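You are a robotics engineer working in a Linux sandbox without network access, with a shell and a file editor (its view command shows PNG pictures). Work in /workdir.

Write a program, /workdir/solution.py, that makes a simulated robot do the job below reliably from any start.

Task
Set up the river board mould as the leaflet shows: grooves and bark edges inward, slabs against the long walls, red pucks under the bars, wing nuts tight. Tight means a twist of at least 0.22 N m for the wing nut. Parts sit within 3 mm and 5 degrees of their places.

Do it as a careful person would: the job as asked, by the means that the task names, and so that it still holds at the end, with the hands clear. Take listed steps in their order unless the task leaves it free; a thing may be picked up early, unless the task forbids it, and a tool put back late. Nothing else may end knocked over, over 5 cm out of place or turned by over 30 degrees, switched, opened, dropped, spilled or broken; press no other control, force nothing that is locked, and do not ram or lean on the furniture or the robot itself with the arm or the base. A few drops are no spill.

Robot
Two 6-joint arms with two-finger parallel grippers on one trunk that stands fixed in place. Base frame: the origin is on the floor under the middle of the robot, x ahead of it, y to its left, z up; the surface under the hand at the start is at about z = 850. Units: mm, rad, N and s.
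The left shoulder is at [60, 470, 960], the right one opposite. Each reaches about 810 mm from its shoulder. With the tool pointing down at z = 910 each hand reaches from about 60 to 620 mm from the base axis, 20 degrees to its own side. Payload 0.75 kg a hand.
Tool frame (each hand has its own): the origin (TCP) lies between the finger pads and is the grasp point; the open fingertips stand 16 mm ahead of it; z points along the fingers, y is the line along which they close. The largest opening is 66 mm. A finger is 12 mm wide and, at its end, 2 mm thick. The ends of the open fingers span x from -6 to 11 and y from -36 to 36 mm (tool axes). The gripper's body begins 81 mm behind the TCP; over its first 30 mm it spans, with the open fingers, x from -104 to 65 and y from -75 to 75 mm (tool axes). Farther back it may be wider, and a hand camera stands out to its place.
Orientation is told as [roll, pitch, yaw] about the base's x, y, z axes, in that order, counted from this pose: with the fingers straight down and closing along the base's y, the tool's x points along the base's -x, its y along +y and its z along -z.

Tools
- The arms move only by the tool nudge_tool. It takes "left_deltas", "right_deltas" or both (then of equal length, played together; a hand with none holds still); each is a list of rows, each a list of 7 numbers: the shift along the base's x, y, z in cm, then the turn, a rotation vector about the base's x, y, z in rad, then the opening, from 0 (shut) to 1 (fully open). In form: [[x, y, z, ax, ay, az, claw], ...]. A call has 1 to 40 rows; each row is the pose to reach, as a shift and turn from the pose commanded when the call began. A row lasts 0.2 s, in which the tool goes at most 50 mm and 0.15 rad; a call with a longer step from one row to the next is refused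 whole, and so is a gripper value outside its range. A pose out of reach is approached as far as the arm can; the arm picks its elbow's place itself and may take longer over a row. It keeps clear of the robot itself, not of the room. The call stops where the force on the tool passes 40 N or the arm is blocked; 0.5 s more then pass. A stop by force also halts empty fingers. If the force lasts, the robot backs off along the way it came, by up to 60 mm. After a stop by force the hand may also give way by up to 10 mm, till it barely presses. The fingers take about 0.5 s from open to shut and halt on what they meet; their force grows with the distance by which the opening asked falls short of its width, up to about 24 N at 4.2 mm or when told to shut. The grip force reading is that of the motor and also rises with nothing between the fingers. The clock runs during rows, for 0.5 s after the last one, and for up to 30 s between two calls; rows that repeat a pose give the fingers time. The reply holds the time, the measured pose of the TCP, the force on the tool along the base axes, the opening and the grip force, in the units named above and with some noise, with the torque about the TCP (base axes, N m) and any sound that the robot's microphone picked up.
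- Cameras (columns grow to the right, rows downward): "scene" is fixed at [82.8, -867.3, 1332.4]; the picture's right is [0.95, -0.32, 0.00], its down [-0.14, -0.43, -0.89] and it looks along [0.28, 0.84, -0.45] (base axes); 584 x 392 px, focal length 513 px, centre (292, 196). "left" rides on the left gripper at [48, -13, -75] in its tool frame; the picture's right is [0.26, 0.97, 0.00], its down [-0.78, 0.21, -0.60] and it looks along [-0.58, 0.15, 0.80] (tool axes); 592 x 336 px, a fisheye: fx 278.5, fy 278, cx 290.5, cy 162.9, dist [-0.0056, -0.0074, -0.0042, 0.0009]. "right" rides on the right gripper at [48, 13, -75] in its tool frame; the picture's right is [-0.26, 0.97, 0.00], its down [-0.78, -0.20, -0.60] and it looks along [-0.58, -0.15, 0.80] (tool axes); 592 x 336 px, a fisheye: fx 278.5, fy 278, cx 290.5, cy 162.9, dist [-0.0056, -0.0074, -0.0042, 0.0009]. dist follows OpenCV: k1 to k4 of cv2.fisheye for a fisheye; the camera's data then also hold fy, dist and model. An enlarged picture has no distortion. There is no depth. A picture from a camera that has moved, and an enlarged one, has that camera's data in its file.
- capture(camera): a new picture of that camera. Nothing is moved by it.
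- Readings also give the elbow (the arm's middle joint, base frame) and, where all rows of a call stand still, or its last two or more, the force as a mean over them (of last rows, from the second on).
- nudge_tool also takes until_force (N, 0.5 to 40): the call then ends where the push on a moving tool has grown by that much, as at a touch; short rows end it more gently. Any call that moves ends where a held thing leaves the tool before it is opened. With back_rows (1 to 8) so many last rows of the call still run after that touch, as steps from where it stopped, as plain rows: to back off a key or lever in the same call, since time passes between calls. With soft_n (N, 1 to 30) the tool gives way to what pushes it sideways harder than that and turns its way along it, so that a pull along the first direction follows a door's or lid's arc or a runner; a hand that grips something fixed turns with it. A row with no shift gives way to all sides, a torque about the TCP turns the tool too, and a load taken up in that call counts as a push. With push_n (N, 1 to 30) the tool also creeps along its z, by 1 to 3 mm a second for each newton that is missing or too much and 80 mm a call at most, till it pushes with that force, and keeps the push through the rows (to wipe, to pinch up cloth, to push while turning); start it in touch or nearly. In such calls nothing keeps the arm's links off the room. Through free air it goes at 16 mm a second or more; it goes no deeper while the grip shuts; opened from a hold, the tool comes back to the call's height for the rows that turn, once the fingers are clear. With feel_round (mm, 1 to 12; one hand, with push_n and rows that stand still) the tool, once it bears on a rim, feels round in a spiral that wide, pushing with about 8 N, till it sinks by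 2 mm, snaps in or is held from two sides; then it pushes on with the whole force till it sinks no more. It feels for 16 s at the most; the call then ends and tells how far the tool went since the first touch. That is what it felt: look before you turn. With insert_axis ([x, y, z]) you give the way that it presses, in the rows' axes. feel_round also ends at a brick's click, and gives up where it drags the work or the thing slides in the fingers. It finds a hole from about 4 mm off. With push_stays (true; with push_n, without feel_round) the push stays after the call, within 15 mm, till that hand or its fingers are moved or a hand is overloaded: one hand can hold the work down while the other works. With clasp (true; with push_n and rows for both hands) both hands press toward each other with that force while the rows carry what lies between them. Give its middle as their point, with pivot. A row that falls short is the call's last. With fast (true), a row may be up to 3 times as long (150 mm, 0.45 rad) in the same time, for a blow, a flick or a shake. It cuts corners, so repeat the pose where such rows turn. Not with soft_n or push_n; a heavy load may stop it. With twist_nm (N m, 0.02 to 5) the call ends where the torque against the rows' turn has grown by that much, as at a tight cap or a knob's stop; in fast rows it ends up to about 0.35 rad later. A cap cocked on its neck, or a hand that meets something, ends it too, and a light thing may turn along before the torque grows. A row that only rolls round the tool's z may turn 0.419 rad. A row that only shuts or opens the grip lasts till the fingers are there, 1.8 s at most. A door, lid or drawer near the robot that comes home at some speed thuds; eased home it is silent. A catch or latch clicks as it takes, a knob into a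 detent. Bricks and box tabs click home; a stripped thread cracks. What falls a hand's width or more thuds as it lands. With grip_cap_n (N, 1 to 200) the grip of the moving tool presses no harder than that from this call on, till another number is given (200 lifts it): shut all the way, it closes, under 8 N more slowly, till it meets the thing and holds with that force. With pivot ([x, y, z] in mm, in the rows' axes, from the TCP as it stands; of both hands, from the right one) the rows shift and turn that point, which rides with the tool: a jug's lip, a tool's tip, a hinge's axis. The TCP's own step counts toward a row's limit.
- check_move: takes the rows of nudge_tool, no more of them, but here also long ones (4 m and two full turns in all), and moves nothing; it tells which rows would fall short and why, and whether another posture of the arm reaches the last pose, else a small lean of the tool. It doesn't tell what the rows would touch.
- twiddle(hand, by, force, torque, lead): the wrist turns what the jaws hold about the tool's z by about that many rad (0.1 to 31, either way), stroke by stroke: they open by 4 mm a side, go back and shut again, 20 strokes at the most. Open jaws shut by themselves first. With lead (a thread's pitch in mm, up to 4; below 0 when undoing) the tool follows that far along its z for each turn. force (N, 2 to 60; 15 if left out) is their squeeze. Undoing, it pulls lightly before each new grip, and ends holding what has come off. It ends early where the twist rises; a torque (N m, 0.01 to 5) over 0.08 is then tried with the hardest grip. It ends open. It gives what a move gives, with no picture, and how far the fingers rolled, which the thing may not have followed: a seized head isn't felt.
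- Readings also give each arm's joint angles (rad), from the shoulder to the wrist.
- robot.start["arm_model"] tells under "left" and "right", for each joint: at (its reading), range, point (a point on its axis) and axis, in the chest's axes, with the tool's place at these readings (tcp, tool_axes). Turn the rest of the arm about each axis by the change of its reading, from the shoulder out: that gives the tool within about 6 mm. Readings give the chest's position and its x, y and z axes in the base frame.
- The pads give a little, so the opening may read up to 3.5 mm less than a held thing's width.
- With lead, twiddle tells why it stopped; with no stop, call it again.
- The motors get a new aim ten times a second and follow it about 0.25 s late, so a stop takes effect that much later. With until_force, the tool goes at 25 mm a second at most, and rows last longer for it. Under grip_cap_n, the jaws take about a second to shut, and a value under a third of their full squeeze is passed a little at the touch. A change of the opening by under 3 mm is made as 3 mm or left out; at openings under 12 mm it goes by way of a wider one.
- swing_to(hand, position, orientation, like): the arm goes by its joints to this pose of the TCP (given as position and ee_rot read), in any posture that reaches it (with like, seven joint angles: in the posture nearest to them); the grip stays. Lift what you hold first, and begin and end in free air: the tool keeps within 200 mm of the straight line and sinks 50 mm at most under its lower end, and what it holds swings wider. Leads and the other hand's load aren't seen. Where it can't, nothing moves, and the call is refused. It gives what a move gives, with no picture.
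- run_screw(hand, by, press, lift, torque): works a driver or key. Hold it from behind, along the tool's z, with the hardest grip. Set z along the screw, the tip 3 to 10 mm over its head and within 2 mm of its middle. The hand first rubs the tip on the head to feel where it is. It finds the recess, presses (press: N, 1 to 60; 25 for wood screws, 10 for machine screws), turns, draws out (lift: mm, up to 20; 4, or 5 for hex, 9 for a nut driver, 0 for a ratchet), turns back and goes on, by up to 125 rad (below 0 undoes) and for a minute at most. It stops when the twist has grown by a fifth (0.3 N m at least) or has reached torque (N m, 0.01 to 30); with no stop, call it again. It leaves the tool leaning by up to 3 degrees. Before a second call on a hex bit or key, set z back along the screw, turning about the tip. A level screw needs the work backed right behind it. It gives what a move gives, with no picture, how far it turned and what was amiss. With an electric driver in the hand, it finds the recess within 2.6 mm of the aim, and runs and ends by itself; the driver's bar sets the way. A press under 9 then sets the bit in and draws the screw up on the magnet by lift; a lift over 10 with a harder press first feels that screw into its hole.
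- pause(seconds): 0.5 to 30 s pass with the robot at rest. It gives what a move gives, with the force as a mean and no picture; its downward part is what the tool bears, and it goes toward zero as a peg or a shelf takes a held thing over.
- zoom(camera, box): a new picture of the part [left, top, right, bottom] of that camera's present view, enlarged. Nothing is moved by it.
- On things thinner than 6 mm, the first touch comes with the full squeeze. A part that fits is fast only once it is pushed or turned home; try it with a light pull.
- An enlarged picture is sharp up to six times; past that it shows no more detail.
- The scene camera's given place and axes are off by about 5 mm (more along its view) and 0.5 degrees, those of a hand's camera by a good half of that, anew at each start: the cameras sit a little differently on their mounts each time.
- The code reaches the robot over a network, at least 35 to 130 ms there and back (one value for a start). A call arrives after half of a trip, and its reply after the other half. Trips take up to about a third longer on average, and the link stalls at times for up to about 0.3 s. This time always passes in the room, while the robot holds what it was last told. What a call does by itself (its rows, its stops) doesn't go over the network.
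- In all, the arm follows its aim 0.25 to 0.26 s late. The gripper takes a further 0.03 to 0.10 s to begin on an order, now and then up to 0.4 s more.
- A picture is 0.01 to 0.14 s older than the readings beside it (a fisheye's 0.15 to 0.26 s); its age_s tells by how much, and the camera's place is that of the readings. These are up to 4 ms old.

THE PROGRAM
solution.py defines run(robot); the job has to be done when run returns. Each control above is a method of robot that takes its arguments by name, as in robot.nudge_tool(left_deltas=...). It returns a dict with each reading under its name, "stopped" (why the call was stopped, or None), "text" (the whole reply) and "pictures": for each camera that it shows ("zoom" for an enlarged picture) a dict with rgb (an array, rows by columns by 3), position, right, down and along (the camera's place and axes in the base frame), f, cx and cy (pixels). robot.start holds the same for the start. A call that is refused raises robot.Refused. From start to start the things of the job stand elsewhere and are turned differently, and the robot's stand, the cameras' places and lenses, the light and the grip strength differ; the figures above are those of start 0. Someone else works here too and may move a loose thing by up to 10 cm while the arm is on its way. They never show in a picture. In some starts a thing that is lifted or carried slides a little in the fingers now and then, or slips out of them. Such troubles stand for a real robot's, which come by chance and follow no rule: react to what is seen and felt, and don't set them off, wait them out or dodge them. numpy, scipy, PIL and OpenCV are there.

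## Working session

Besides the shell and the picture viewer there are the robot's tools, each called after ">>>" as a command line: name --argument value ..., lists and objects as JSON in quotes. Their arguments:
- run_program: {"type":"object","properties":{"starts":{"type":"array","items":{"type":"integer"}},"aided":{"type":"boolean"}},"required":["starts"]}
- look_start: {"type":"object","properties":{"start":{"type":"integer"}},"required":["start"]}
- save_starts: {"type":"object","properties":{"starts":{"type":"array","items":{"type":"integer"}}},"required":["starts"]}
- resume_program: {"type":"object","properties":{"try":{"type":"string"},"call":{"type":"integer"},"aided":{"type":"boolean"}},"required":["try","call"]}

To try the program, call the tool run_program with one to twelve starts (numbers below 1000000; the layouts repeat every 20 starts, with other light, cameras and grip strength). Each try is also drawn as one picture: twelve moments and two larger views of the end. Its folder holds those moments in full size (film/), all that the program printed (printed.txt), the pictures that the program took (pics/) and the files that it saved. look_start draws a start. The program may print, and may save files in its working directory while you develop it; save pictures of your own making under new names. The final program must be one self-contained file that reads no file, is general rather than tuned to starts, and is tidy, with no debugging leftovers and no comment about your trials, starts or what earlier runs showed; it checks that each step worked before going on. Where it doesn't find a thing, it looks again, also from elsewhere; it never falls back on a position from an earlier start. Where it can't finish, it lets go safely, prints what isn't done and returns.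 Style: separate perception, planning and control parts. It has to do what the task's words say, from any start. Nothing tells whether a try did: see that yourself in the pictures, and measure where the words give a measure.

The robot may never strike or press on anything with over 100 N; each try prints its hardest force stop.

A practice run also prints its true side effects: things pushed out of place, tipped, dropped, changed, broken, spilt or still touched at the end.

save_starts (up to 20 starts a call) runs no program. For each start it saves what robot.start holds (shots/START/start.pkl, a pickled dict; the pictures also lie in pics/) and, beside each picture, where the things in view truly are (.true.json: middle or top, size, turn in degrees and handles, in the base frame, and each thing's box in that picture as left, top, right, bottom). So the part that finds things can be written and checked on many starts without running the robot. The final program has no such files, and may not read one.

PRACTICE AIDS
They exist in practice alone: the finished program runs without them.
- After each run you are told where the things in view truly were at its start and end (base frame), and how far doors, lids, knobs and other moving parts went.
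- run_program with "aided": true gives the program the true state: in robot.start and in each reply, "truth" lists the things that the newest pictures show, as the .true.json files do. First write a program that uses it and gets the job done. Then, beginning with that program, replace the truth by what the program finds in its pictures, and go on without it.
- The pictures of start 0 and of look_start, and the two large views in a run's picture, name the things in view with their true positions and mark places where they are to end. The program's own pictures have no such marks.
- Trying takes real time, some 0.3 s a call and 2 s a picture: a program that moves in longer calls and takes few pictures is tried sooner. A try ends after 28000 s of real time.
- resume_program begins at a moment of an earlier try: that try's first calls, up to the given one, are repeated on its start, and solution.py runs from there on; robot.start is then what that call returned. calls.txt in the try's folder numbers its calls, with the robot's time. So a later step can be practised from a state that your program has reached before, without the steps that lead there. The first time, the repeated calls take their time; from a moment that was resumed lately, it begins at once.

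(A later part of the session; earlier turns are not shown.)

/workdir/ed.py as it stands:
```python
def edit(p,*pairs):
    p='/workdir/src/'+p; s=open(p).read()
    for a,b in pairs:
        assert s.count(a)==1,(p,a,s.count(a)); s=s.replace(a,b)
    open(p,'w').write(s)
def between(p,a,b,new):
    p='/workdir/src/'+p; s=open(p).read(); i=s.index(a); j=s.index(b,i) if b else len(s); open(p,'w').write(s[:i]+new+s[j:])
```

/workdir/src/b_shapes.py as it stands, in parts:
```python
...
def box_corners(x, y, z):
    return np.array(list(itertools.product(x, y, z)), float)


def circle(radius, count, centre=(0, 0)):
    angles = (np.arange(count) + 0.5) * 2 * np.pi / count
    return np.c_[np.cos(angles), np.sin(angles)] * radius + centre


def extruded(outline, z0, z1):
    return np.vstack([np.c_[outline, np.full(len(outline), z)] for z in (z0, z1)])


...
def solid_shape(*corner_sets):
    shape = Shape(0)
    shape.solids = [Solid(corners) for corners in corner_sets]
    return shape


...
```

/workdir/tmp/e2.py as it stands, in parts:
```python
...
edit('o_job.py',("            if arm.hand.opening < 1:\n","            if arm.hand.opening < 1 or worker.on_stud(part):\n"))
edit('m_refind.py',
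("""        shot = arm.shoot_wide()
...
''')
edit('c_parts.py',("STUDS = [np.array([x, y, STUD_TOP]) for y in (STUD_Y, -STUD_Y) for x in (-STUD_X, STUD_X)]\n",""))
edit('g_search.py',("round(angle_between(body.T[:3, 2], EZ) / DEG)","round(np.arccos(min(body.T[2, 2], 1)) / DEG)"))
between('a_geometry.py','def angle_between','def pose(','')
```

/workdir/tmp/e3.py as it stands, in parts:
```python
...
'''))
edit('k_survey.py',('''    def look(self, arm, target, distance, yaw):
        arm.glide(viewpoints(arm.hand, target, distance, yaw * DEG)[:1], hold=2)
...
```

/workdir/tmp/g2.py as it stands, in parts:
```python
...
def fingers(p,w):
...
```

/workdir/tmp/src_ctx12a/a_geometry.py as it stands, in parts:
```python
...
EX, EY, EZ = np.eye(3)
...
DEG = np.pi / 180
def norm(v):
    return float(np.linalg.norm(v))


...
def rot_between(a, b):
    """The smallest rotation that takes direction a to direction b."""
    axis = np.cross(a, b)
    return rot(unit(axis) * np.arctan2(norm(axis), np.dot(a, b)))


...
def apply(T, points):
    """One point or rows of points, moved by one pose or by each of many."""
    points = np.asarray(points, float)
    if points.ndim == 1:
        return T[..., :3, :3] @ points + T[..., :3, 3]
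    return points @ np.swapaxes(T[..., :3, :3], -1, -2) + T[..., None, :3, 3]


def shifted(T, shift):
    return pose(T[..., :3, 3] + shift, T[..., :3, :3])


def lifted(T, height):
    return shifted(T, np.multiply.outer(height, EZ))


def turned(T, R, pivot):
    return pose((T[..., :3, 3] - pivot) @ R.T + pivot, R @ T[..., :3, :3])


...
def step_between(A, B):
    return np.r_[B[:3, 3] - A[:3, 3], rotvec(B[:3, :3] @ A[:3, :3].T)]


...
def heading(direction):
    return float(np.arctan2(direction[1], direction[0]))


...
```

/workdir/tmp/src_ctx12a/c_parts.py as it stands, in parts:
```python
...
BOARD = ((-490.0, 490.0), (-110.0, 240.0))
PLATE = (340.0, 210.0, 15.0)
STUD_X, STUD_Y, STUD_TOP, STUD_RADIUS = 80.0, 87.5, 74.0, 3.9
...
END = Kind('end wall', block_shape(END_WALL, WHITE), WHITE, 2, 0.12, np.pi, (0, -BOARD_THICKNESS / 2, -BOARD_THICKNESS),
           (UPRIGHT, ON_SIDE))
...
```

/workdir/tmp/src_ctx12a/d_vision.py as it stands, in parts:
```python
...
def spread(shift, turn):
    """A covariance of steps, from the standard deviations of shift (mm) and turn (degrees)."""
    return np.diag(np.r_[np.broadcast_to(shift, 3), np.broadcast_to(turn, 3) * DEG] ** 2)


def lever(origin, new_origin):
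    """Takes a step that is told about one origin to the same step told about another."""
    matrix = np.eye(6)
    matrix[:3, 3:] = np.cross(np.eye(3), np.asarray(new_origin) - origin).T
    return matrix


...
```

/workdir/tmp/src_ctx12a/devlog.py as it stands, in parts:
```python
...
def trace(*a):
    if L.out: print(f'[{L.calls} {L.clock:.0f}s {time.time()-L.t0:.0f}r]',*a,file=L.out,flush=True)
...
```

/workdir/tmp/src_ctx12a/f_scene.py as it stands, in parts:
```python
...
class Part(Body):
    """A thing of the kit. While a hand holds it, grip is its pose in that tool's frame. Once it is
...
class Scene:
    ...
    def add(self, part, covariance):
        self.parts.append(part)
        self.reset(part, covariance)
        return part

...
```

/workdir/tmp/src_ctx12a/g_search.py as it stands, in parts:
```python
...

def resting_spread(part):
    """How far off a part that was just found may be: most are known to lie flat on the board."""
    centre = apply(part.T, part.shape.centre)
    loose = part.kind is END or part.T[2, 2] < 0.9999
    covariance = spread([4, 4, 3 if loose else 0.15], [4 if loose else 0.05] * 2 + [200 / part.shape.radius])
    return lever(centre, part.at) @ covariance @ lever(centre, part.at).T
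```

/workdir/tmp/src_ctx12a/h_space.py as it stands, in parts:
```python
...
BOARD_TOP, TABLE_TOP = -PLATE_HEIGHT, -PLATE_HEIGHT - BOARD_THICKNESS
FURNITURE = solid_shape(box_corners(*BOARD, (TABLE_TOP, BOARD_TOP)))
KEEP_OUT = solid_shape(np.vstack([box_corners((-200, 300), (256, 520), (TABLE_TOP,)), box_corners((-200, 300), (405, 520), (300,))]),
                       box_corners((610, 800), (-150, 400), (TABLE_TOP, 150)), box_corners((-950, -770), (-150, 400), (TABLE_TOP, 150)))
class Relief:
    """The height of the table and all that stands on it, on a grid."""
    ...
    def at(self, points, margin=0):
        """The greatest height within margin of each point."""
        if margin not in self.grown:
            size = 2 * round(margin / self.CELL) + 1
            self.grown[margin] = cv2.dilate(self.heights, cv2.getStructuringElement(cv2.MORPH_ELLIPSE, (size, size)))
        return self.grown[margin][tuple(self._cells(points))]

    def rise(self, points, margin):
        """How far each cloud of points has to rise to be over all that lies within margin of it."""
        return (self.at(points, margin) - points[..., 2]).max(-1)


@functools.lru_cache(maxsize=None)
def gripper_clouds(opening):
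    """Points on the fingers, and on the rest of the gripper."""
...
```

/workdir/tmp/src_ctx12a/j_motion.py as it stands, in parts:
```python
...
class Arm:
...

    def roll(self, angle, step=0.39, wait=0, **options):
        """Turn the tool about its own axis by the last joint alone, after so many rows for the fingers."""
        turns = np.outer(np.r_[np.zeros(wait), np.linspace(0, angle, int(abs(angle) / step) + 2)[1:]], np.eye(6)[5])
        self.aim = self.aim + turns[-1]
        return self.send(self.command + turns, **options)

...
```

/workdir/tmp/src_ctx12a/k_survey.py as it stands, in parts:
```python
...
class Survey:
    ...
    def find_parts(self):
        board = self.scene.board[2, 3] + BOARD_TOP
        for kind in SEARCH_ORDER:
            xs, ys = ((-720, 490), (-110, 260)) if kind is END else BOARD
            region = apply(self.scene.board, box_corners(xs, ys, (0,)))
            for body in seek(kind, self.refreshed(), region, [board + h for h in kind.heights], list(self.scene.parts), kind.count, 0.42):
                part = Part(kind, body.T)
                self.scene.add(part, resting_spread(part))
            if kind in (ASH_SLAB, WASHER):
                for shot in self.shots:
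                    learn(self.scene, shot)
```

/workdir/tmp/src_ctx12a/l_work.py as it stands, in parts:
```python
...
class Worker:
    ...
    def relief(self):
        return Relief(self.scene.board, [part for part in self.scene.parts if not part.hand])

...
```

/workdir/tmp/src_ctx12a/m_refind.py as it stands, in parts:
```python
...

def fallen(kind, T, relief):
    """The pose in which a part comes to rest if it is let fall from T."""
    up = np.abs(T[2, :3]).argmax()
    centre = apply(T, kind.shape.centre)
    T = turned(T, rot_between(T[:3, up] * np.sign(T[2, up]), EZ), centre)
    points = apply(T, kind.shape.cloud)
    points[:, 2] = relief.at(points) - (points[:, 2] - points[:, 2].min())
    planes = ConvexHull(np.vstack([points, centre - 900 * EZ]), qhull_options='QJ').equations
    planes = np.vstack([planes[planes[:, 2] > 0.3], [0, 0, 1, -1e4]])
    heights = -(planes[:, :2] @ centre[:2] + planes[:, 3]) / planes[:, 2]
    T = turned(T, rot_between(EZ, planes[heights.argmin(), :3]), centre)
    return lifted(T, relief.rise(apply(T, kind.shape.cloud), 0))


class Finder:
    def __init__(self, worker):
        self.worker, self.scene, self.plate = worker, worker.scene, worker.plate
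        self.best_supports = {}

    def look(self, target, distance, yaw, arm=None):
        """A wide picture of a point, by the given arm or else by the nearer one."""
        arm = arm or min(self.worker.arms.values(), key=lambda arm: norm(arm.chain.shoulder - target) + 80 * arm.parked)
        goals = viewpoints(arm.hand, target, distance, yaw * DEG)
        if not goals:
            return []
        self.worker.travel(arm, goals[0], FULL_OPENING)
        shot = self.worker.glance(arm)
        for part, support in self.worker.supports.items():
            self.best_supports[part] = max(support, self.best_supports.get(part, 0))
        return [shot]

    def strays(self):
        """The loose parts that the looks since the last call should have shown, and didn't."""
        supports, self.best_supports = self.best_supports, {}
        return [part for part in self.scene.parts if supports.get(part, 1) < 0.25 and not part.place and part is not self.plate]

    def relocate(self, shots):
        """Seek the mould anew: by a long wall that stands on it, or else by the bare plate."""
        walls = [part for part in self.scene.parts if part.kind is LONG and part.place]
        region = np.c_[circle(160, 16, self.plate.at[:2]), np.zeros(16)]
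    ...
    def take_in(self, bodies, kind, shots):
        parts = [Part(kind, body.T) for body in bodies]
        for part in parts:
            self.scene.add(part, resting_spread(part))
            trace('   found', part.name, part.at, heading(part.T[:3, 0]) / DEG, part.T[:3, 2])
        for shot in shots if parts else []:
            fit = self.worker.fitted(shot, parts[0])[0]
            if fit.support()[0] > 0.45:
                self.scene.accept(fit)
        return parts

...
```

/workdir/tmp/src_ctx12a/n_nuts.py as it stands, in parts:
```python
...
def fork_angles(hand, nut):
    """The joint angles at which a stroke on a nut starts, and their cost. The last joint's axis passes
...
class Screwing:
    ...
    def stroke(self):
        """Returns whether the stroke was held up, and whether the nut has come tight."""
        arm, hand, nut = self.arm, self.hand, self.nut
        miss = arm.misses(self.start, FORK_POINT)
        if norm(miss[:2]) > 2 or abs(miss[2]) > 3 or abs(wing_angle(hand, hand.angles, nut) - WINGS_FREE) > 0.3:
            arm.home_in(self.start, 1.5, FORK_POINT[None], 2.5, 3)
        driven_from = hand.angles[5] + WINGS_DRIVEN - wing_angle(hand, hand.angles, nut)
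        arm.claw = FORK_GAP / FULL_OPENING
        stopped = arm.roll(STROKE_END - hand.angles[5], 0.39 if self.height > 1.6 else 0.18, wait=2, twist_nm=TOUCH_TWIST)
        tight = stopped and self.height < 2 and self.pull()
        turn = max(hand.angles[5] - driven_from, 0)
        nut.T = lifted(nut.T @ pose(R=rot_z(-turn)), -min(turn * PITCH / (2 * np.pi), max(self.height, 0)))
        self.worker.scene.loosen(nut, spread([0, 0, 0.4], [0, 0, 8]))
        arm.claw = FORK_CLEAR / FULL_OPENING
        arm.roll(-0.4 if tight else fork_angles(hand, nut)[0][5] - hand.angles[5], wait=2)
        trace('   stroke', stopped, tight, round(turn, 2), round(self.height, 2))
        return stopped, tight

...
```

```bash
cd /workdir; cat src/f_scene.py; cat src/b_shapes.py | sed -n 1,180p; cat drive.py ed.py
```

```text
from e_arm import *
# ======================================================================================
# Perception 2: one Kalman filter over the errors of both arms and the poses of all parts
# ======================================================================================


class Hand:
    """Where an arm's tool and camera truly are: its chain, corrected by estimated errors."""

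    JOINT, BASE, WRIST, MOUNT, DRIFT = (slice(a, b) for a, b in ((0, 22), (22, 25), (25, 31), (31, 37), (37, 43)))
    DRIFT_SPREAD = spread(0.35, 0.1)
    PRIOR = block_diag(np.diag((np.r_[1, 1, 1, 2.5, 2.5, 2.5, [0.25] * 6, 0.1, 0.2, 0.4, 0.4, 0.08, 0.15, 0.6, 0.6,
                                      0.25, 0.25] * DEG) ** 2),
                       np.eye(3) * 3.0 ** 2, spread(1.5, 1.0), spread(2.5, 0.3), DRIFT_SPREAD)

    def __init__(self, start, name):
        self.name, self.chain = name, Chain(start, name)
        self.errors = np.zeros(len(self.PRIOR))
        self.given_mount = inv(pose_from_readings(start, name)) @ pose_from_picture(start['pictures'][name])
        self.lens = start['pictures'][name]
        self.part = None
        self.read(start)
        self.drift_angles = self.angles

    def read(self, readings):
        self.angles = self.chain.angles_from(readings)
        self.opening = readings[self.name + '_width']

    def shift(self, step):
        self.errors = self.errors + step

    def _torques(self, frames, mass, centre, last=5):
        _, points, axes = frames
        return (np.cross(centre[..., None, :] - points, -EZ) * axes).sum(-1) * (np.arange(6) <= last) * mass * 0.00981

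    def own_torques(self, angles):
        """What the arm's own weight does to each joint, roughly, in N m."""
        T, points, _ = frames = self.chain.frames(angles)
        return self._torques(frames, 0.8, points[..., 1:3, :].mean(-2), 1) + self._torques(frames, 0.8, points[..., 2:5:2, :].mean(-2), 2) \
            + self._torques(frames, 0.9, apply(T, (-10, 0, -110)))

    def load_torques(self, angles):
        """What the weight of the held part does to each joint, in N m."""
        if not self.part:
            return np.zeros(angles.shape)
        frames = self.chain.frames(angles)
        return self._torques(frames, self.part.kind.mass, apply(frames[0] @ self.part.grip, self.part.shape.centre))

    def _joint_terms(self, angles):
        """What the joints' errors grow with: offsets, angles, own weight, the load, and play in the wrist."""
        own, load = self.own_torques(angles), self.load_torques(angles)
        causes = [(np.ones(angles.shape), 0, 6), (angles - self.chain.home, 0, 6), (own - [0, 6, 4, 0, 0, 0], 1, 5), (load, 1, 5),
                  (np.tanh((own + load) / 0.1), 3, 5)]
        return np.concatenate([(size[..., None] * np.eye(6))[..., first:end] for size, first, end in causes], -1)

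    def fade(self, angles):
        """How much of the error that the last picture left unexplained still holds at these angles."""
        return np.exp(-np.linalg.norm(angles - self.drift_angles, axis=-1) / 0.5)

    def tool_at(self, angles):
        T = self.chain.forward(angles + self._joint_terms(angles) @ self.errors[self.JOINT])
        T = T @ stepped(np.eye(4), self.errors[self.WRIST])
        return stepped(shifted(T, self.errors[self.BASE]), np.multiply.outer(self.fade(angles), self.errors[self.DRIFT]))

    def tool_rates(self, angles):
        terms = self._joint_terms(angles)
        joints = self.chain.jacobian(angles + terms @ self.errors[self.JOINT]) @ terms
        return np.c_[joints, np.eye(6, 3), own_axes(self.tool_at(angles)), np.zeros((6, 6)), np.eye(6) * self.fade(angles)]

    def angles_for(self, T):
        """The joint readings at which the tool is truly at T."""
        angles = self.chain.inverse(T)
        for _ in range(3):
            angles = self.chain.inverse(T @ inv(self.tool_at(angles)) @ self.chain.forward(angles))
        return angles

    @property
    def tool(self):
        return self.tool_at(self.angles)

    @property
    def mount(self):
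        return stepped(self.given_mount, self.errors[self.MOUNT])

    def gripper(self, T=None, opening=None):
        opening = self.opening if opening is None else opening
        return Body('gripper', gripper_shape(round(max(opening, 0), 1)), self.tool if T is None else T)


class Part(Body):
    """A thing of the kit. While a hand holds it, grip is its pose in that tool's frame. Once it is
    in its place, it goes wherever its base goes."""

    def __init__(self, kind, T):
        super().__init__(kind.name, kind.shape, T)
        self.kind, self.hand, self.grip, self.base, self.place, self.seat = kind, None, None, None, None, None
        self.setbacks, self.tight = 0, False

    def shift(self, step):
        if self.hand:
            self.grip = stepped(self.grip, step)
        else:
            self.T = stepped(self.T, step)


class Shot(View):
    """A picture of a hand's camera, with the joint angles at which it was taken."""

    def __init__(self, hand, picture):
        super().__init__(picture, Frame(np.eye(4)))
        self.hand, self.opening, self.angles = hand, hand.opening, hand.angles
        self.refresh()

    def refresh(self):
        tool = self.hand.tool_at(self.angles)
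        self.camera.T = tool @ self.hand.mount
        self.screens = [self.hand.gripper(tool, self.opening)]
        return self


class Scene:
    def __init__(self, start):
        self.blocks, self.covariance = {}, np.zeros((0, 0))
        self.hands = [Hand(start, name) for name in ('left', 'right')]
        for hand in self.hands:
            self.reset(hand, Hand.PRIOR)
        self.parts, self.plate, self.board_on_plate = [], None, np.eye(4)

    @property
    def board(self):
        """The frame of the board and the furniture, which is the mould's as long as that stays where it was."""
        return self.plate.T @ self.board_on_plate

    def reset(self, thing, covariance):
        """Forget what was known about a thing's error, or take a new thing in."""
        if thing not in self.blocks:
            self.blocks[thing] = slice(len(self.covariance), len(self.covariance) + len(covariance))
            self.covariance = block_diag(self.covariance, covariance)
        block = self.blocks[thing]
        self.covariance[block], self.covariance[:, block] = 0, 0
        self.covariance[block, block] = covariance

    def loosen(self, part, covariance, pivot=None):
        """Allow for an unknown step of a part about a pivot, told in the tool's frame if it is held."""
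        arm = np.eye(6) if pivot is None else lever(pivot, (part.grip if part.hand else part.T)[:3, 3])
        self.covariance[self.blocks[part], self.blocks[part]] += arm @ covariance @ arm.T

    def loosen_hand(self, hand, covariance):
        self._renew_drift(hand)
        self.covariance[self._drift_block(hand), self._drift_block(hand)] += covariance

    def add(self, part, covariance):
        self.parts.append(part)
        self.reset(part, covariance)
        return part

    def _tool_rates(self, hand, origin):
        rates = np.zeros((6, len(self.covariance)))
        rates[:, self.blocks[hand]] = lever(hand.tool[:3, 3], origin) @ hand.tool_rates(hand.angles)
        return rates

    def _part_rates(self, part):
        rates = self._tool_rates(part.hand, part.at) if part.hand else np.zeros((6, len(self.covariance)))
        rates[:, self.blocks[part]] = own_axes(part.hand.tool) if part.hand else np.eye(6)
        if part.base:
            rates[:, self.blocks[part.base]] = lever(part.base.at, part.at)
        return rates

    def _redefine(self, part, rates):
        change = np.eye(len(self.covariance))
        change[self.blocks[part]] = rates
        self.covariance = change @ self.covariance @ change.T

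    def attach(self, part, hand, grip):
        part.hand, part.grip, part.base, part.place, hand.part = hand, grip, None, None, part
        self.reset(part, spread(0.01, 0.01))
        self.follow_hands()

    def detach(self, part):
        self.follow_hands()
        self._redefine(part, self._part_rates(part))
        part.hand.part = None
        part.hand = part.grip = None

    def set_level(self, part, T):
        """Take it as known that a part has the height and the tilt of T."""
        centre = apply(part.T, part.shape.centre)
        part.T = turned(part.T, rot_between(part.T[:3, :3] @ T[2, :3], EZ), centre)
        part.T = lifted(part.T, apply(T, part.shape.centre)[2] - centre[2])
        rates = np.zeros((6, len(self.covariance)))
        rates[:, self.blocks[part]] = np.diag([1, 1, 0, 0, 0, 1])
        self._redefine(part, rates)
        self.loosen(part, spread([0, 0, 0.3], [0.15, 0.15, 0]))

    def fix(self, part, base, place, T, play):
        """Take it that a part has been put in a place on its base: at T, give or take the play."""
        part.base, part.place, part.T, part.seat = base, place, T, inv(base.T) @ T
        self.reset(part, spread([play, play, 0.25], [0.1, 0.1, 60 * play / part.shape.radius]))

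    def move_plate(self, T):
        """Take it that the plate has been pushed to the pose T, with all that is on it."""
        motion, self.board_on_plate = T @ inv(self.plate.T), inv(T) @ self.board
        for part in self.parts:
            if part.base or part is self.plate:
                part.T = motion @ part.T

    def free(self, part):
        self._redefine(part, self._part_rates(part))
        part.base = part.place = None

    def remove(self, part):
        if part.hand:
            self.detach(part)
        self.parts.remove(part)

    def follow_hands(self):
        for hand in self.hands:
            if hand.part:
                hand.part.T = hand.tool @ hand.part.grip

    def _drift_block(self, hand):
        return slice(self.blocks[hand].start + Hand.DRIFT.start, self.blocks[hand].start + Hand.DRIFT.stop)

    def _renew_drift(self, hand):
        fade, block = hand.fade(hand.angles), self._drift_block(hand)
        self.covariance[block] *= fade
        self.covariance[:, block] *= fade
        self.covariance[block, block] += (1 - fade ** 2) * Hand.DRIFT_SPREAD
        hand.errors[Hand.DRIFT] *= fade
        hand.drift_angles = hand.angles

    def catch_up(self, shot):
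        """Allow for the hand's way since its last picture. Returns the covariance."""
        self._renew_drift(shot.hand)
        self.follow_hands()
        return self.covariance

    def fit(self, shot, parts=None, fingers=False, wide=False):
        """Fit a shot to the parts and the fingers. Nothing changes until the fit is accepted."""
        hand = shot.hand
        present, hand.angles = hand.angles, shot.angles
        self.catch_up(shot)
        shot.refresh()
        parts = [p for p in (self.parts if parts is None else parts) if shot.shows(apply(p.T, p.shape.cloud)).any()]
        twins = [Body(p.name, p.shape, p.T) for p in parts]
        rates = [self._tool_rates(hand, shot.eye)] + [self._part_rates(p) for p in parts]
        start = self.blocks[hand].start
        rates[0][:, start + Hand.MOUNT.start:start + Hand.MOUNT.stop] = own_axes(hand.tool)
        if fingers:
            twins.append(shot.screens.pop())
            rates.append(self._tool_rates(hand, twins[-1].at))
        rates = np.vstack(rates)
        flaws = block_diag(spread(0.02, 0.01), *[spread(b.shape.flaw, b.shape.flaw / max(b.shape.radius, 20) / DEG) for b in twins])
        fit = Fit([shot], twins, [shot.camera, *twins], rates @ self.covariance @ rates.T + flaws,
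                  [p for p in self.parts if p not in parts])
        fit.gain, fit.twins = self.covariance @ rates.T @ fit.stiffness, dict(zip(parts, twins))
        hand.angles = present
        return (fit.hunt() if wide else fit).settle()

    def accept(self, fit, trust=True):
        """Take a fit's steps over. Without trust they only give a better start for the next fit."""
        change = fit.gain @ fit.strayed()
        for thing, block in self.blocks.items():
            thing.shift(change[block])
        for part in self.parts:
            if part.base:
                part.shift(lever(part.base.at, part.at) @ change[self.blocks[part.base]])
        if trust:
            self.covariance -= fit.gain @ (fit.covariance - np.linalg.inv(fit.information)) @ fit.gain.T
            self.covariance = (self.covariance + self.covariance.T) / 2
        self.follow_hands()
from a_geometry import *
# ======================================================================================
# Shapes: the edges that a camera can see, and convex solids that hide what lies behind
# ======================================================================================


class Solid:
    """A convex solid, held as planes (normals . x <= offsets) and as corners."""

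    def __init__(self, corners):
        hull = ConvexHull(corners)
        planes = hull.equations
        _, first = np.unique(np.round(planes, 2) + 0.0, axis=0, return_index=True)
        self.normals, self.offsets = planes[first, :3], -planes[first, 3]
        self.corners = np.asarray(corners, float)[hull.vertices]
        self.centre = self.corners.mean(0)
        self.radius = np.linalg.norm(self.corners - self.centre, axis=1).max()

    def hides(self, eye, points, margin):
        """Which points lie behind the solid, grown by margin, as seen from eye."""
        rays = points - eye
        length = np.linalg.norm(rays, axis=1)
        along = np.clip(rays @ (self.centre - eye) / length ** 2, 0, 1)
        miss = np.linalg.norm(eye + along[:, None] * rays - self.centre, axis=1)
        near = np.flatnonzero(miss < self.radius + abs(margin))
        hidden = np.zeros(len(points), bool)
        if len(near):
            rate = rays[near] @ self.normals.T
            room = self.offsets + margin - self.normals @ eye
            at = room / np.where(np.abs(rate) < 1e-9, 1e-9, rate)
            enter = np.where(rate < 0, at, 0).max(1)
            leave = np.where(rate >= 0, at, np.inf).min(1)
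            hidden[near] = (enter < leave) & (enter < 1)
        return hidden

    def edge_points(self, spacing):
        """The corners, and points along the edges between them."""
        on_plane = (np.abs(self.corners @ self.normals.T - self.offsets) < 0.3).astype(int)
        points = [self.corners]
        for i, j in np.argwhere(np.triu(on_plane @ on_plane.T >= 2, 1)):
            count = int(norm(self.corners[i] - self.corners[j]) / spacing) + 2
            points.append(np.linspace(self.corners[i], self.corners[j], count)[1:-1])
        return np.vstack(points)

    def surface_points(self, spacing):
        """Points all over the faces and edges."""
        axes = [np.linspace(a, b, int((b - a) / spacing) + 2) for a, b in zip(self.corners.min(0), self.corners.max(0))]
        grid = box_corners(*axes)
        depths = self.offsets - grid @ self.normals.T
        points = grid + self.normals[depths.argmin(1)] * depths.min(1)[:, None]
        return np.vstack([self.edge_points(spacing), points[(np.abs(depths.min(1)) < spacing / 2) & (self.distance(points) < 0.1)]])

    def distance(self, points):
        """A lower bound of each point's distance from the solid, negative inside."""
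        return (points @ self.normals.T - self.offsets).max(-1)


def thinned(points, spacing):
    return points[np.sort(np.unique(np.round(points / spacing), axis=0, return_index=True)[1])]


def box_corners(x, y, z):
    return np.array(list(itertools.product(x, y, z)), float)


def circle(radius, count, centre=(0, 0)):
    angles = (np.arange(count) + 0.5) * 2 * np.pi / count
    return np.c_[np.cos(angles), np.sin(angles)] * radius + centre


def extruded(outline, z0, z1):
    return np.vstack([np.c_[outline, np.full(len(outline), z)] for z in (z0, z1)])


class Shape:
    """Edges are sampled: each sample has a point, a tangent, the normals of its two faces
    and the look of the material that it bounds. The sides of a shiny shape mirror what it stands
    on, so only the edges of its upward faces show. The flaw tells how far off its edges may seem."""

    def __init__(self, spacing, shiny=False, flaw=0.15):
        self.spacing, self.shiny, self.flaw = spacing, shiny, flaw
        self.samples = np.zeros((0, 13))
        self.shafts = []
        self.solids = []

    def _add(self, points, tangents, face, other, look):
        columns = [np.broadcast_to(c, points.shape) for c in (points, tangents, face, other)]
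        self.samples = np.vstack([self.samples, np.c_[np.hstack(columns), np.full(len(points), look)]])

    def line(self, a, b, face, other, look, count=None):
        a, b = np.asarray(a, float), np.asarray(b, float)
        count = count or max(2, round(norm(b - a) / self.spacing))
        share = (np.arange(count) + 0.5) / count
        self._add(a + share[:, None] * (b - a), unit(b - a), face, other, look)

    def rim(self, centre, radius, up, look, hole=False, count=28):
        """A round edge on a flat face whose normal is up (1 or -1) times z."""
        radial = np.c_[circle(1, count), np.zeros(count)]
        self._add(centre + radius * radial, np.cross(EZ, radial), up * EZ, -radial if hole else radial, look)

    def shaft(self, centre, radius, z0, z1, look):
        self.shafts.append((np.asarray(centre, float), radius, z0, z1, look))

    def cylinder(self, centre, radius, z0, z1):
        self.solids.append(Solid(extruded(circle(radius, 14, centre), z0, z1)))

    def prism(self, outline, z0, z1, look, frame=np.eye(4), skip=(), faces=(1, -1), uprights=True):
        """The edges of an anticlockwise outline, drawn out from z0 to z1."""
        R, outline = frame[:3, :3], np.asarray(outline, float)
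        sides = np.roll(outline, -1, 0) - outline
        outward = unit(np.c_[sides[:, 1], -sides[:, 0], np.zeros(len(sides))])
        for i, a in enumerate(outline):
            if i in skip:
                continue
            for up in faces:
                ends = apply(frame, [[*p, z1 if up > 0 else z0] for p in (a, a + sides[i])])
                self.line(*ends, R @ EZ * up, R @ outward[i], look)
            if uprights and np.cross(outward[i - 1], outward[i])[2] > 0.5:
                self.line(*apply(frame, [[*a, z0], [*a, z1]]), R @ outward[i - 1], R @ outward[i], look)

    def seen_from(self, eye, up=EZ):
        """Points, tangents, outward directions, looks and outline flags of the edges facing eye."""
        points, tangents, face, other = (self.samples[:, i:i + 3] for i in (0, 3, 6, 9))
        sight = unit(eye - points)
        a, b = (face * sight).sum(1), (other * sight).sum(1)
        grazing = 0.008 if self.radius > 50 else 0.1
        swap = (a <= grazing / 2)[:, None]
        inner, outer = np.where(swap, other, face), np.where(swap, face, other)
        outward = outer - inner * (outer * inner).sum(1, keepdims=True)
        facing = (a > grazing) & ((face @ up > 0.35) | (not self.shiny)) | (b > grazing) & ((other @ up > 0.35) | (not self.shiny))
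        parts = [np.c_[points, tangents, outward, self.samples[:, 12], np.minimum(a, b) <= grazing / 2][facing]]
        for centre, radius, z0, z1, look in self.shafts:
            towards = eye[:2] - centre
            if norm(towards) < 2 * radius:
                continue
            count = max(3, round((z1 - z0) / min(self.spacing, 2.0)))
            heights = z0 + (np.arange(count) + 0.5) / count * (z1 - z0)
            for side in (-1, 1):
                radial = level(heading(towards) + side * np.arccos(radius / norm(towards)))
                parts.append(np.c_[np.tile(centre + radius * radial[:2], (count, 1)), heights,
                                   np.tile([*EZ, *radial, look, 1], (count, 1))])
        return np.vstack(parts)

    def corners(self):
        return np.vstack([solid.corners for solid in self.solids])

    def cloud(self):
        return np.vstack([points for solid in self.solids for points in (solid.edge_points(7.0), solid.centre)])

    def centre(self):
        return (self.corners.min(0) + self.corners.max(0)) / 2

    def radius(self):
        return np.linalg.norm(self.corners - self.centre, axis=1).max()


def solid_shape(*corner_sets):
    shape = Shape(0)
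    shape.solids = [Solid(corners) for corners in corner_sets]
    return shape


def rectangle(length, width):
    return np.array([[-1, -1], [1, -1], [1, 1], [-1, 1]]) * [length / 2, width / 2]


def clearance(a, b, enough=20.0):
    """The gap between two bodies, or enough if it is wider than that."""
    gap = enough
    if norm(apply(a.T, a.shape.centre) - apply(b.T, b.shape.centre)) < a.shape.radius + b.shape.radius + enough:
        for one, other in ((a, b), (b, a)):
            points, corners = apply(inv(other.T) @ one.T, one.shape.cloud), other.shape.corners
            points = points[((points > corners.min(0) - gap) & (points < corners.max(0) + gap)).all(1)]
            if len(points):
                gap = min(gap, *(solid.distance(points).min() for solid in other.shape.solids))
    return gap
from harness import *
from o_job import *
def setup(robot):
    robot=Bot(robot); L.ck=lambda n,o: save(f'c{L.calls}',o); return robot
def limit(first,n,in_a_row=0):
    complete=Job.complete
    def some(self,places):
        i=self.steps.index(places)
        if i==first and in_a_row: self.recover(places,in_a_row)
        if first<=i<n: complete(self,places)
    Job.complete=some
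def fresh(robot,n=7):
    limit(0,n); Job(setup(robot)).run()
def again(robot,path,n=7):
    job,places,in_a_row=load('/workdir/runs/'+path,setup(robot))
    upgrade(job)
    limit(job.steps.index(places),n,in_a_row); Job.begin=lambda s:None; job.run()
def upgrade(job):
    for p in job.scene.parts:
        if not hasattr(p,'seat'): p.seat=inv(job.scene.plate.T)@p.T if p.place else None
    for a in job.arms:
        for k,v in dict(adrift=True,anchored_bias=a.bias,haste=1.0).items():
            if not hasattr(a,k): setattr(a,k,v)
def edit(p,*pairs):
    p='/workdir/src/'+p; s=open(p).read()
    for a,b in pairs:
        assert s.count(a)==1,(p,a,s.count(a)); s=s.replace(a,b)
    open(p,'w').write(s)
def between(p,a,b,new):
    p='/workdir/src/'+p; s=open(p).read(); i=s.index(a); j=s.index(b,i) if b else len(s); open(p,'w').write(s[:i]+new+s[j:])
```

```bash
cd /workdir; cat tmp/ewsurvey.py; cat tmp/pegs.py | head -40; cat replay.py | head -80; cat tmp/re1.py
```

```text
import sys; sys.path.insert(0,'/workdir')
from replay import *
import json
np.set_printoptions(precision=1,suppress=True,linewidth=170)
def truth(s):
    seen={}
    for f in glob.glob(f'/workdir/shots/{s%20}/pics/*.true.json'):
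        j=json.load(open(f))
        for t in (j if isinstance(j,list) else j.get('things',[])):
            if 'end wall' in t['name']: seen[tuple(t['centre'])]=t
    return list(seen.values())
for run in sorted(glob.glob('/workdir/runs/03[89]_*')+glob.glob('/workdir/runs/040_*')):
    cks=sorted(glob.glob(run+'/c*.ck'),key=lambda f:int(f.split('/c')[-1][:-3]))
    if not cks: continue
    job,_,_=load(cks[0],None); s=int(run.split('start')[1]); sc=job.scene
    for p in sc.parts:
        if p.kind is END:
            c=apply(p.T,p.shape.centre); t=min(truth(s),key=lambda t:norm(c-t['centre']))
            F=fallen(END,p.T,Relief(sc.board,[])); f=apply(F,p.shape.centre)
            tilt=lambda T: np.degrees(np.arccos(np.abs(T[2,:3]).max()))
            print(s,'err',c-t['centre'],'tilt',round(tilt(p.T),1),t['tilt'],'| fallen err',f-t['centre'],round(tilt(F),1),'turn',round(norm(step_between(p.T,F)[3:])/DEG,1),'board',apply(inv(sc.board),c))
import re,sys,glob
for d in sorted(sum((glob.glob(f'/workdir/runs/{r}_*') for r in sys.argv[2].split(',')),[])):
    kind=None; out=[]; cur=None
    for l in open(d+'/log.txt'):
        m=re.match(r'\[(\d+) ',l)
        if not m: continue
        n=int(m.group(1))
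        if '=== move' in l:
            if cur: out.append(cur)
            cur=[f'{d[-7:]}@{n} '+l.split('move ')[1].split(' place')[0][-5:]+' L'+l.split()[-1]+':'] if (sys.argv[1] in l and ' place ' in l) else None; last=None
        elif cur is not None and 'misses' in l:
            v=[float(x) for x in l.split('misses')[1].strip(' []\n').split()]
            z=min(v[2],v[5])
            if last!=n: cur.append(f'{z:.1f}' + (f'({max((v[0]**2+v[1]**2)**.5,(v[3]**2+v[4]**2)**.5):.1f})' if z<2 else ''))
            last=n
        elif cur is not None and ' home 0' in l and len(cur)>1: cur.append('|')
        elif cur is not None and ('!!!' in l): cur.append('!!'+l.split('SETBACK')[1].strip()[:18]); out.append(cur); cur=None
        elif cur is not None and ('placed' in l): out.append(cur); cur=None
    for c in out: print(' '.join(c))
"""replay(run, ck, last) re-runs the job offline from a checkpoint with the recorded replies."""
import sys; sys.path.insert(0,'/workdir')
from drive import *
def replay(run,ck,last,log=False,snaps=False):
    bot=Replay(run,last); job,places,in_a_row=load(f'/workdir/runs/{run}/c{ck}.ck',bot); upgrade(job)
    os.makedirs('/workdir/tmp/w/snap',exist_ok=True); os.chdir('/workdir/tmp/w')
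    L.out=sys.stdout if log else open(os.devnull,'w'); L.ck=lambda *a:None; L.rec=lambda a:None; L.snap=snap if snaps else (lambda *a,**k:None); L.t0=time.time()
    try:
        if in_a_row: job.recover(places,in_a_row)
        for p in job.steps[job.steps.index(places):]: job.complete(p)
    except Replay.End as e: print('END',e)
    return job
def harvest(run,ck,last,first=0):
    """Save the state before each observe call, to /workdir/tmp/obs/RUN_CALL.ck"""
    os.makedirs('/workdir/tmp/obs',exist_ok=True); old=Worker.observe
    def observe(self,*a,**k):
        if L.calls+1>=first: save(f'/workdir/tmp/obs/{run}_{L.calls+1}',(self,a,k))
        return old(self,*a,**k)
    Worker.observe=observe
    try: return replay(run,ck,last)
    finally: Worker.observe=old
def reobserve(run,call,bot=None,log=True):
    os.makedirs('/workdir/tmp/w/snap',exist_ok=True); os.chdir('/workdir/tmp/w')
    L.out=sys.stdout if log else open(os.devnull,'w'); L.snap=snap; L.t0=time.time()
    w,a,k=load(f'/workdir/tmp/obs/{run}_{call}.ck',bot or Replay(run))
    return w,a,w.observe(*a,**k)
import sys; sys.path.insert(0,'/workdir')
from replay import *
np.set_printoptions(precision=2,suppress=True,linewidth=170)
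os.system('rm -f /workdir/tmp/w/snap/*')
for spec in sys.argv[1:]:
    run,call=spec.split(':'); print(spec); w,a,ok=reobserve(run,int(call)); print(ok,apply(a[1].T,a[1].shape.centre),a[1].T[:3,2])
```

```bash
cd /workdir; grep -n "FURNITURE\|resting_spread\|fallen(\|\.roll(" src/*.py; cat > tmp/e1.py <<'EOF'
import sys; sys.path.insert(0,'/workdir')
from ed import *
# 1 roll rest
edit('j_motion.py',('''    def roll(self, angle, step=0.39, wait=0, **options):
        """Turn the tool about its own axis by the last joint alone, after so many rows for the fingers."""
        turns = np.outer(np.r_[np.zeros(wait), np.linspace(0, angle, int(abs(angle) / step) + 2)[1:]], np.eye(6)[5])
''','''    def roll(self, angle, step=0.39, wait=0, rest=0, **options):
        """Turn the tool about its own axis by the last joint alone. Rows before are for the fingers,
        and rows after for the wrist to come to rest."""
        turns = np.r_[np.zeros(wait), np.linspace(0, angle, int(abs(angle) / step) + 2)[1:], np.full(rest, angle)]
        turns = np.outer(turns, np.eye(6)[5])
'''))
edit('n_nuts.py',("fork_angles(hand, nut)[0][5] - hand.angles[5], wait=2)","fork_angles(hand, nut)[0][5] - hand.angles[5], wait=2, rest=2)"))
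# 2 rested end walls
between('g_search.py','\n\ndef resting_spread',None,'')
between('m_refind.py','def fallen(','class Finder','')
edit('h_space.py',('''FURNITURE = solid_shape(box_corners(*BOARD, (TABLE_TOP, BOARD_TOP)))
''','''FURNITURE = solid_shape(box_corners(*BOARD, (TABLE_TOP, BOARD_TOP)),
                        *(extruded(circle(radius, 10, centre), BOARD_TOP, BOARD_TOP + height)
                          for centre in PEGS for radius, height in PEG_STEPS))
'''),('''@functools.lru_cache(maxsize=None)
def gripper_clouds''','''def fallen(kind, T, relief):
    """The pose in which a part comes to rest if it is let fall from T."""
    up = np.abs(T[2, :3]).argmax()
    centre = apply(T, kind.shape.centre)
    T = turned(T, rot_between(T[:3, up] * np.sign(T[2, up]), EZ), centre)
    points = apply(T, kind.shape.cloud)
    points[:, 2] = relief.at(points) - (points[:, 2] - points[:, 2].min())
    planes = ConvexHull(np.vstack([points, centre - 900 * EZ]), qhull_options='QJ').equations
    planes = np.vstack([planes[planes[:, 2] > 0.3], [0, 0, 1, -1e4]])
    heights = -(planes[:, :2] @ centre[:2] + planes[:, 3]) / planes[:, 2]
    T = turned(T, rot_between(EZ, planes[heights.argmin(), :3]), centre)
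    return lifted(T, relief.rise(apply(T, kind.shape.cloud), 0))


def rested(kind, T, relief):
    """The pose in which a part that is seen at about T has to rest, and the doubts about its height and tilt.
    It may lean over an edge of what it lies on."""
    steps = np.array([(0, 0, 0), (4, 0, 0), (-4, 0, 0), (0, 4, 0), (0, -4, 0)])
    poses = [shifted(fallen(kind, shifted(T, step), relief), -step) for step in steps]
    poses = [P for P in poses if norm(step_between(T, P)[3:]) < 10 * DEG and abs(apply(P - T, kind.shape.centre)[2]) < 13]
    level_ones = [P for P in poses if np.abs(P[2, :3]).max() > 0.9999]
    if not poses:
        return T, 3, 4
    if not level_ones:
        return poses[0], 1.5, 1.5
    return (level_ones[0], 0.15, 0.05) if len(level_ones) == len(poses) else (level_ones[0], 2, 3)


def add_found(scene, kind, T):
    """Take a part that was just found into the scene. Most are known to lie flat."""
    height, tilt = (0.15, 0.05) if T[2, 2] > 0.9999 else (3, 4)
    if kind is END:
        T, height, tilt = rested(kind, T, Relief(scene.board, [part for part in scene.parts if not part.hand]))
    arm = lever(apply(T, kind.shape.centre), T[:3, 3])
    return scene.add(Part(kind, T), arm @ spread([4, 4, height], [tilt, tilt, 200 / kind.shape.radius]) @ arm.T)


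@functools.lru_cache(maxsize=None)
def gripper_clouds'''))
edit('c_parts.py',('''PLATE = (340.0''','''PEGS, PEG_STEPS = [(395.0, y) for y in (-60, 10, 80, 150)], [(8.0, 8.0), (3.5, 12.0)]
PLATE = (340.0'''))
edit('k_survey.py',('''                part = Part(kind, body.T)
                self.scene.add(part, resting_spread(part))
''','''                add_found(self.scene, kind, body.T)
'''))
edit('m_refind.py',('''        parts = [Part(kind, body.T) for body in bodies]
        for part in parts:
            self.scene.add(part, resting_spread(part))
            trace('   found', part.name, part.at, heading(part.T[:3, 0]) / DEG, part.T[:3, 2])
''','''        parts = [add_found(self.scene, kind, body.T) for body in bodies]
        trace('   found', [(part.name, part.at, heading(part.T[:3, 0]) / DEG, part.T[:3, 2]) for part in parts])
'''))
EOF
python3 tmp/e1.py; grep -n "def apply" -A6 src/a_geometry.py; cat src/a_geometry.py | sed -n 1,101p
```

```text
src/b_shapes.py:110:        sides = np.roll(outline, -1, 0) - outline
src/g_search.py:243:def resting_spread(part):
src/h_space.py:7:FURNITURE = solid_shape(box_corners(*BOARD, (TABLE_TOP, BOARD_TOP)))
src/h_space.py:20:        for shape, T in [(FURNITURE, board), (KEEP_OUT, board), *((body.shape, body.T) for body in bodies)]:
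src/k_survey.py:61:                self.scene.add(part, resting_spread(part))
src/m_refind.py:7:def fallen(kind, T, relief):
src/m_refind.py:77:            self.scene.add(part, resting_spread(part))
src/m_refind.py:91:            results.append(tried(kind, fallen(kind, stepped(rolled, step), relief), shots, self.scene.parts, 3))
src/n_nuts.py:59:            self.arm.roll(0.08)
src/n_nuts.py:71:        stopped = arm.roll(STROKE_END - hand.angles[5], 0.39 if self.height > 1.6 else 0.18, wait=2, twist_nm=TOUCH_TWIST)
src/n_nuts.py:77:        arm.roll(-0.4 if tight else fork_angles(hand, nut)[0][5] - hand.angles[5], wait=2)
63:def apply(T, points):
64-    """One point or rows of points, moved by one pose or by each of many."""
65-    points = np.asarray(points, float)
66-    if points.ndim == 1:
67-        return T[..., :3, :3] @ points + T[..., :3, 3]
68-    return points @ np.swapaxes(T[..., :3, :3], -1, -2) + T[..., None, :3, 3]
69-
import contextlib
import functools
import itertools

import cv2
import numpy as np
from scipy.linalg import block_diag
from scipy.spatial import ConvexHull
from scipy.spatial.transform import Rotation
from devlog import trace, snapshot, record, checkpoint

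# ======================================================================================
# Geometry: poses are 4 x 4 matrices, lengths are mm, angles are rad
# ======================================================================================

EX, EY, EZ = np.eye(3)
TOOL_DOWN = np.diag([-1.0, 1.0, -1.0])
DEG = np.pi / 180


def norm(v):
    return float(np.linalg.norm(v))


def unit(v):
    v = np.asarray(v, float)
    return v / np.maximum(np.linalg.norm(v, axis=-1, keepdims=True), 1e-12)


def wrap(angle, period=2 * np.pi):
    return (angle + period / 2) % period - period / 2


def rot(vector):
    return Rotation.from_rotvec(np.array(vector, float)).as_matrix()


def rot_z(angle):
    return rot([0.0, 0.0, angle])


def rotvec(R):
    return Rotation.from_matrix(R).as_rotvec()


def rot_between(a, b):
    """The smallest rotation that takes direction a to direction b."""
    axis = np.cross(a, b)
    return rot(unit(axis) * np.arctan2(norm(axis), np.dot(a, b)))


def pose(position=(0, 0, 0), R=None):
    R = np.eye(3) if R is None else R
    T = np.zeros((*np.broadcast_shapes(np.shape(position)[:-1], R.shape[:-2]), 4, 4))
    T[..., :3, :3], T[..., :3, 3], T[..., 3, 3] = R, position, 1
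    return T


def inv(T):
    return pose(-np.einsum('...ji,...j->...i', T[..., :3, :3], T[..., :3, 3]), np.swapaxes(T[..., :3, :3], -1, -2))


def apply(T, points):
    """One point or rows of points, moved by one pose or by each of many."""
    points = np.asarray(points, float)
    if points.ndim == 1:
        return T[..., :3, :3] @ points + T[..., :3, 3]
    return points @ np.swapaxes(T[..., :3, :3], -1, -2) + T[..., None, :3, 3]


def shifted(T, shift):
    return pose(T[..., :3, 3] + shift, T[..., :3, :3])


def lifted(T, height):
    return shifted(T, np.multiply.outer(height, EZ))


def turned(T, R, pivot):
    return pose((T[..., :3, 3] - pivot) @ R.T + pivot, R @ T[..., :3, :3])


def stepped(T, step):
    """T moved by a step: a shift of its origin and a turn about it, in base axes."""
    return pose(T[..., :3, 3] + step[..., :3], rot(step[..., 3:]) @ T[..., :3, :3])


def step_between(A, B):
    return np.r_[B[:3, 3] - A[:3, 3], rotvec(B[:3, :3] @ A[:3, :3].T)]


def blend(A, B, share):
    return stepped(A, step_between(A, B) * share)


def heading(direction):
    return float(np.arctan2(direction[1], direction[0]))


def level(angle):
    return np.array([np.cos(angle), np.sin(angle), 0.0])
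```

```bash
cd /workdir; sed -i "s/F=fallen(END,p.T,Relief(sc.board,\[\])); f=/F,h,tl=rested(END,p.T,Relief(sc.board,[q for q in sc.parts if q is not p])); f=/; s/'board',apply(inv(sc.board),c))/'board',apply(inv(sc.board),c),h,tl)/" tmp/ewsurvey.py; python3 tmp/ewsurvey.py 2>&1 | cut -c1-170
```

```text
/workdir/tmp/ewsurvey.py:20: RuntimeWarning: invalid value encountered in arccos
  tilt=lambda T: np.degrees(np.arccos(np.abs(T[2,:3]).max()))
41 err [ 7.  -2.8 -1.8] tilt 2.8 0 | fallen err [ 7.  -2.8 -0. ] 0.0 turn 2.8 board [-456.7   95.     1.2] 0.15 0.05
41 err [ 5.6 -2.4 -0.5] tilt 1.2 0 | fallen err [ 5.6 -2.4 -0. ] 0.0 turn 1.2 board [-404.2   13.7    2.5] 0.15 0.05
42 err [-3.2 -2.7 -0.3] tilt 4.0 0 | fallen err [-3.2 -2.7 -0.1] 0.0 turn 4.0 board [-454.6   95.     2.8] 0.15 0.05
42 err [-2.6  1.1 -3.8] tilt 3.7 0 | fallen err [-2.6  1.1 -0. ] 0.0 turn 3.7 board [-406.1   15.1   -0.8] 0.15 0.05
43 err [-2.4  3.2 -1.9] tilt 2.2 0 | fallen err [-2.4  3.2 -0. ] 0.0 turn 2.2 board [-404.8   14.5    1.1] 0.15 0.05
43 err [-2.1  5.9 -2.6] tilt 5.3 7 | fallen err [-2.1  5.9  0. ] 7.2 turn 3.2 board [-534.4  122.9   -4.6] 1.5 1.5
44 err [ 1.9 -2.3 -5.5] tilt 4.3 0 | fallen err [ 1.9 -2.3 -0.1] 0.0 turn 4.3 board [-400.3   12.    -2.5] 0.15 0.05
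44 err [ 1.7 -6.3 -0.5] tilt 2.9 90 | fallen err [ 1.7 -6.3 -0. ] 0.0 turn 2.9 board [-540.4  146.7  -19.3] 0.15 0.05
45 err [-14.2   8.1  -1.5] tilt 2.9 0 | fallen err [-14.2   8.1  -0. ] 0.0 turn 2.9 board [-480.5  108.5    1.5] 0.15 0.05
45 err [-13.7   7.1  -1.2] tilt 0.2 0 | fallen err [-13.7   7.1  -0. ] 0.0 turn 0.2 board [-405.2   15.1    1.8] 0.15 0.05
47 err [ 3.1 -1.1 -1. ] tilt 1.0 0 | fallen err [ 3.1 -1.1  0. ] 0.0 turn 1.0 board [-404.9   15.     2. ] 0.15 0.05
47 err [ 2.2 -1.  -1.2] tilt 2.3 0 | fallen err [ 2.2 -1.  -0. ] 0.0 turn 2.3 board [-547.   108.6  -10.3] 0.15 0.05
48 err [ 6.3 -4.5 -0.7] tilt 1.6 0 | fallen err [ 6.3 -4.5  0.1] 0.0 turn 1.6 board [-490.8   88.1    2.3] 0.15 0.05
48 err [ 5.  -4.1 -0.3] tilt 1.2 0 | fallen err [ 5.  -4.1  0.1] 0.0 turn 1.2 board [-402.   -51.1    2.7] 0.15 0.05
50 err [-4.3  1.9 -2.4] tilt 4.9 5 | fallen err [-4.3  1.9 -0.6] 4.6 turn 1.5 board [-549.8  117.5   -4.3] 1.5 1.5
50 err [-6.5 -0.2 -0.9] tilt 1.2 0 | fallen err [-6.5 -0.2 -0. ] 0.0 turn 1.2 board [-404.6   14.4    2.1] 0.15 0.05
51 err [ 4.6 -5.2 -0.8] tilt 2.8 0 | fallen err [ 4.6 -5.2 -0. ] 0.0 turn 2.8 board [-527.7  100.9   -9.8] 0.15 0.05
51 err [ 3.  -4.4 -0.7] tilt 1.0 0 | fallen err [ 3.  -4.4  0. ] 0.0 turn 1.0 board [-404.4   14.1    2.3] 0.15 0.05
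59 err [-1.6  0.9 -1.2] tilt 1.1 0 | fallen err [-1.6  0.9 -0.1] 0.0 turn 1.1 board [-404.6   14.6    1.9] 0.15 0.05
59 err [-1.3  0.7 -1.5] tilt 3.0 0 | fallen err [-1.3  0.7 -0. ] 0.0 turn 3.0 board [-519.9   81.3  -10.5] 0.15 0.05
49 err [ 7.1 -1.2 -1.3] tilt 1.7 0 | fallen err [ 7.1 -1.2  0. ] 0.0 turn 1.7 board [-457.1   94.7    1.7] 0.15 0.05
49 err [ 6.6 -1.1 -1.2] tilt 2.1 0 | fallen err [ 6.6 -1.1  0. ] 0.0 turn 2.1 board [-404.8   14.     1.8] 0.15 0.05
53 err [ 2.1  2.5 -2. ] tilt 6.1 7 | fallen err [ 2.1  2.5 -0.3] 6.4 turn 2.8 board [-520.8  125.7   -2. ] 1.5 1.5
53 err [ 0.6  1.1 -1.2] tilt 0.8 0 | fallen err [0.6 1.1 0. ] 0.0 turn 0.8 board [-396.5   45.5    1.8] 0.15 0.05
54 err [ 0.7 -1.3 -1.3] tilt 2.1 0 | fallen err [ 0.7 -1.3  0. ] 0.0 turn 2.1 board [-405.2   15.5    1.6] 0.15 0.05
54 err [ 0.8 -1.1 -1.5] tilt 2.0 0 | fallen err [ 0.8 -1.1  0.1] 0.0 turn 2.0 board [-482.8   63.7    1.5] 0.15 0.05
55 err [-0.5  1.3 -0.6] tilt 0.7 0 | fallen err [-0.5  1.3 -0. ] 0.0 turn 0.7 board [-405.    14.1    2.4] 0.15 0.05
55 err [-0.9  0.8 -1.6] tilt 2.9 0 | fallen err [-0.9  0.8  0. ] 0.0 turn 2.9 board [-551.4   75.3  -10.6] 0.15 0.05
56 err [ 5.1 -1.2 -0.8] tilt 6.8 7 | fallen err [ 5.1 -1.2  0.8] 6.6 turn 1.3 board [-530.4  119.    -2.9] 1.5 1.5
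56 err [ 4.9 -1.8 -0.7] tilt 2.9 0 | fallen err [ 4.9 -1.8  0.1] 0.0 turn 2.9 board [-482.   -56.1    2.2] 0.15 0.05
58 err [-3.2 -3.2 -1.4] tilt 1.7 0 | fallen err [-3.2 -3.2  0. ] 0.0 turn 1.7 board [-405.    15.1    1.6] 0.15 0.05
58 err [-2.8 -1.7 -0.8] tilt 4.6 5 | fallen err [-2.8 -1.7  0. ] 4.7 turn 1.0 board [-552.1   77.    -2.8] 1.5 1.5
61 err [  8.6  -1.3 -10.6] tilt 8.4 0 | fallen err [ 8.6 -1.3 -0. ] 0.0 turn 8.4 board [-457.3   97.2   -7.6] 0.15 0.05
61 err [ 5.8  0.6 -0.5] tilt 2.3 0 | fallen err [ 5.8  0.6 -0. ] 0.0 turn 2.3 board [-406.3   14.3    2.5] 0.15 0.05
62 err [-1.4 -3.7 -0.5] tilt 4.1 0 | fallen err [-1.4 -3.7 -0.1] 0.0 turn 4.1 board [-454.8   95.     2.6] 0.15 0.05
62 err [ -1.4  -2.6 -10.2] tilt 0.9 0 | fallen err [-1.4 -2.6 -0. ] 0.0 turn 0.9 board [-403.3   14.9   -7.2] 0.15 0.05
68 err [ 5.4 -5.9 -0.8] tilt 3.0 0 | fallen err [ 5.4 -5.9  0.1] 0.0 turn 3.0 board [-489.2   87.2    2.1] 0.15 0.05
68 err [ 5.6 -4.9 -0.6] tilt 1.9 0 | fallen err [ 5.6 -4.9  0. ] 0.0 turn 1.9 board [-401.   -50.4    2.4] 0.15 0.05
70 err [-3.4  1.3 -1.2] tilt 4.7 5 | fallen err [-3.4  1.3  0. ] 4.7 turn 2.0 board [-549.3  116.4   -3.2] 1.5 1.5
70 err [ -3.9   2.9 -10.8] tilt 2.2 0 | fallen err [-3.9  2.9  0. ] 0.0 turn 2.2 board [-407.9   14.8   -7.8] 0.15 0.05
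71 err [ 4.1 -3.5 -1.1] tilt 1.9 0 | fallen err [ 4.1 -3.5 -0. ] 0.0 turn 1.9 board [-405.8   14.5    2. ] 0.15 0.05
71 err [ 5.3 -5.3 -1.1] tilt 2.7 0 | fallen err [ 5.3 -5.3 -0. ] nan turn 2.7 board [-528.2  101.   -10.1] 0.15 0.05
79 err [-0.3 -0.3 -1.5] tilt 3.2 0 | fallen err [-0.3 -0.3 -0. ] nan turn 3.2 board [-520.    81.4  -10.4] 0.15 0.05
79 err [ -0.2  -0.9 -11.2] tilt 0.9 0 | fallen err [-0.2 -0.9 -0.1] 0.0 turn 0.9 board [-403.9   15.3   -8.1] 0.15 0.05
```

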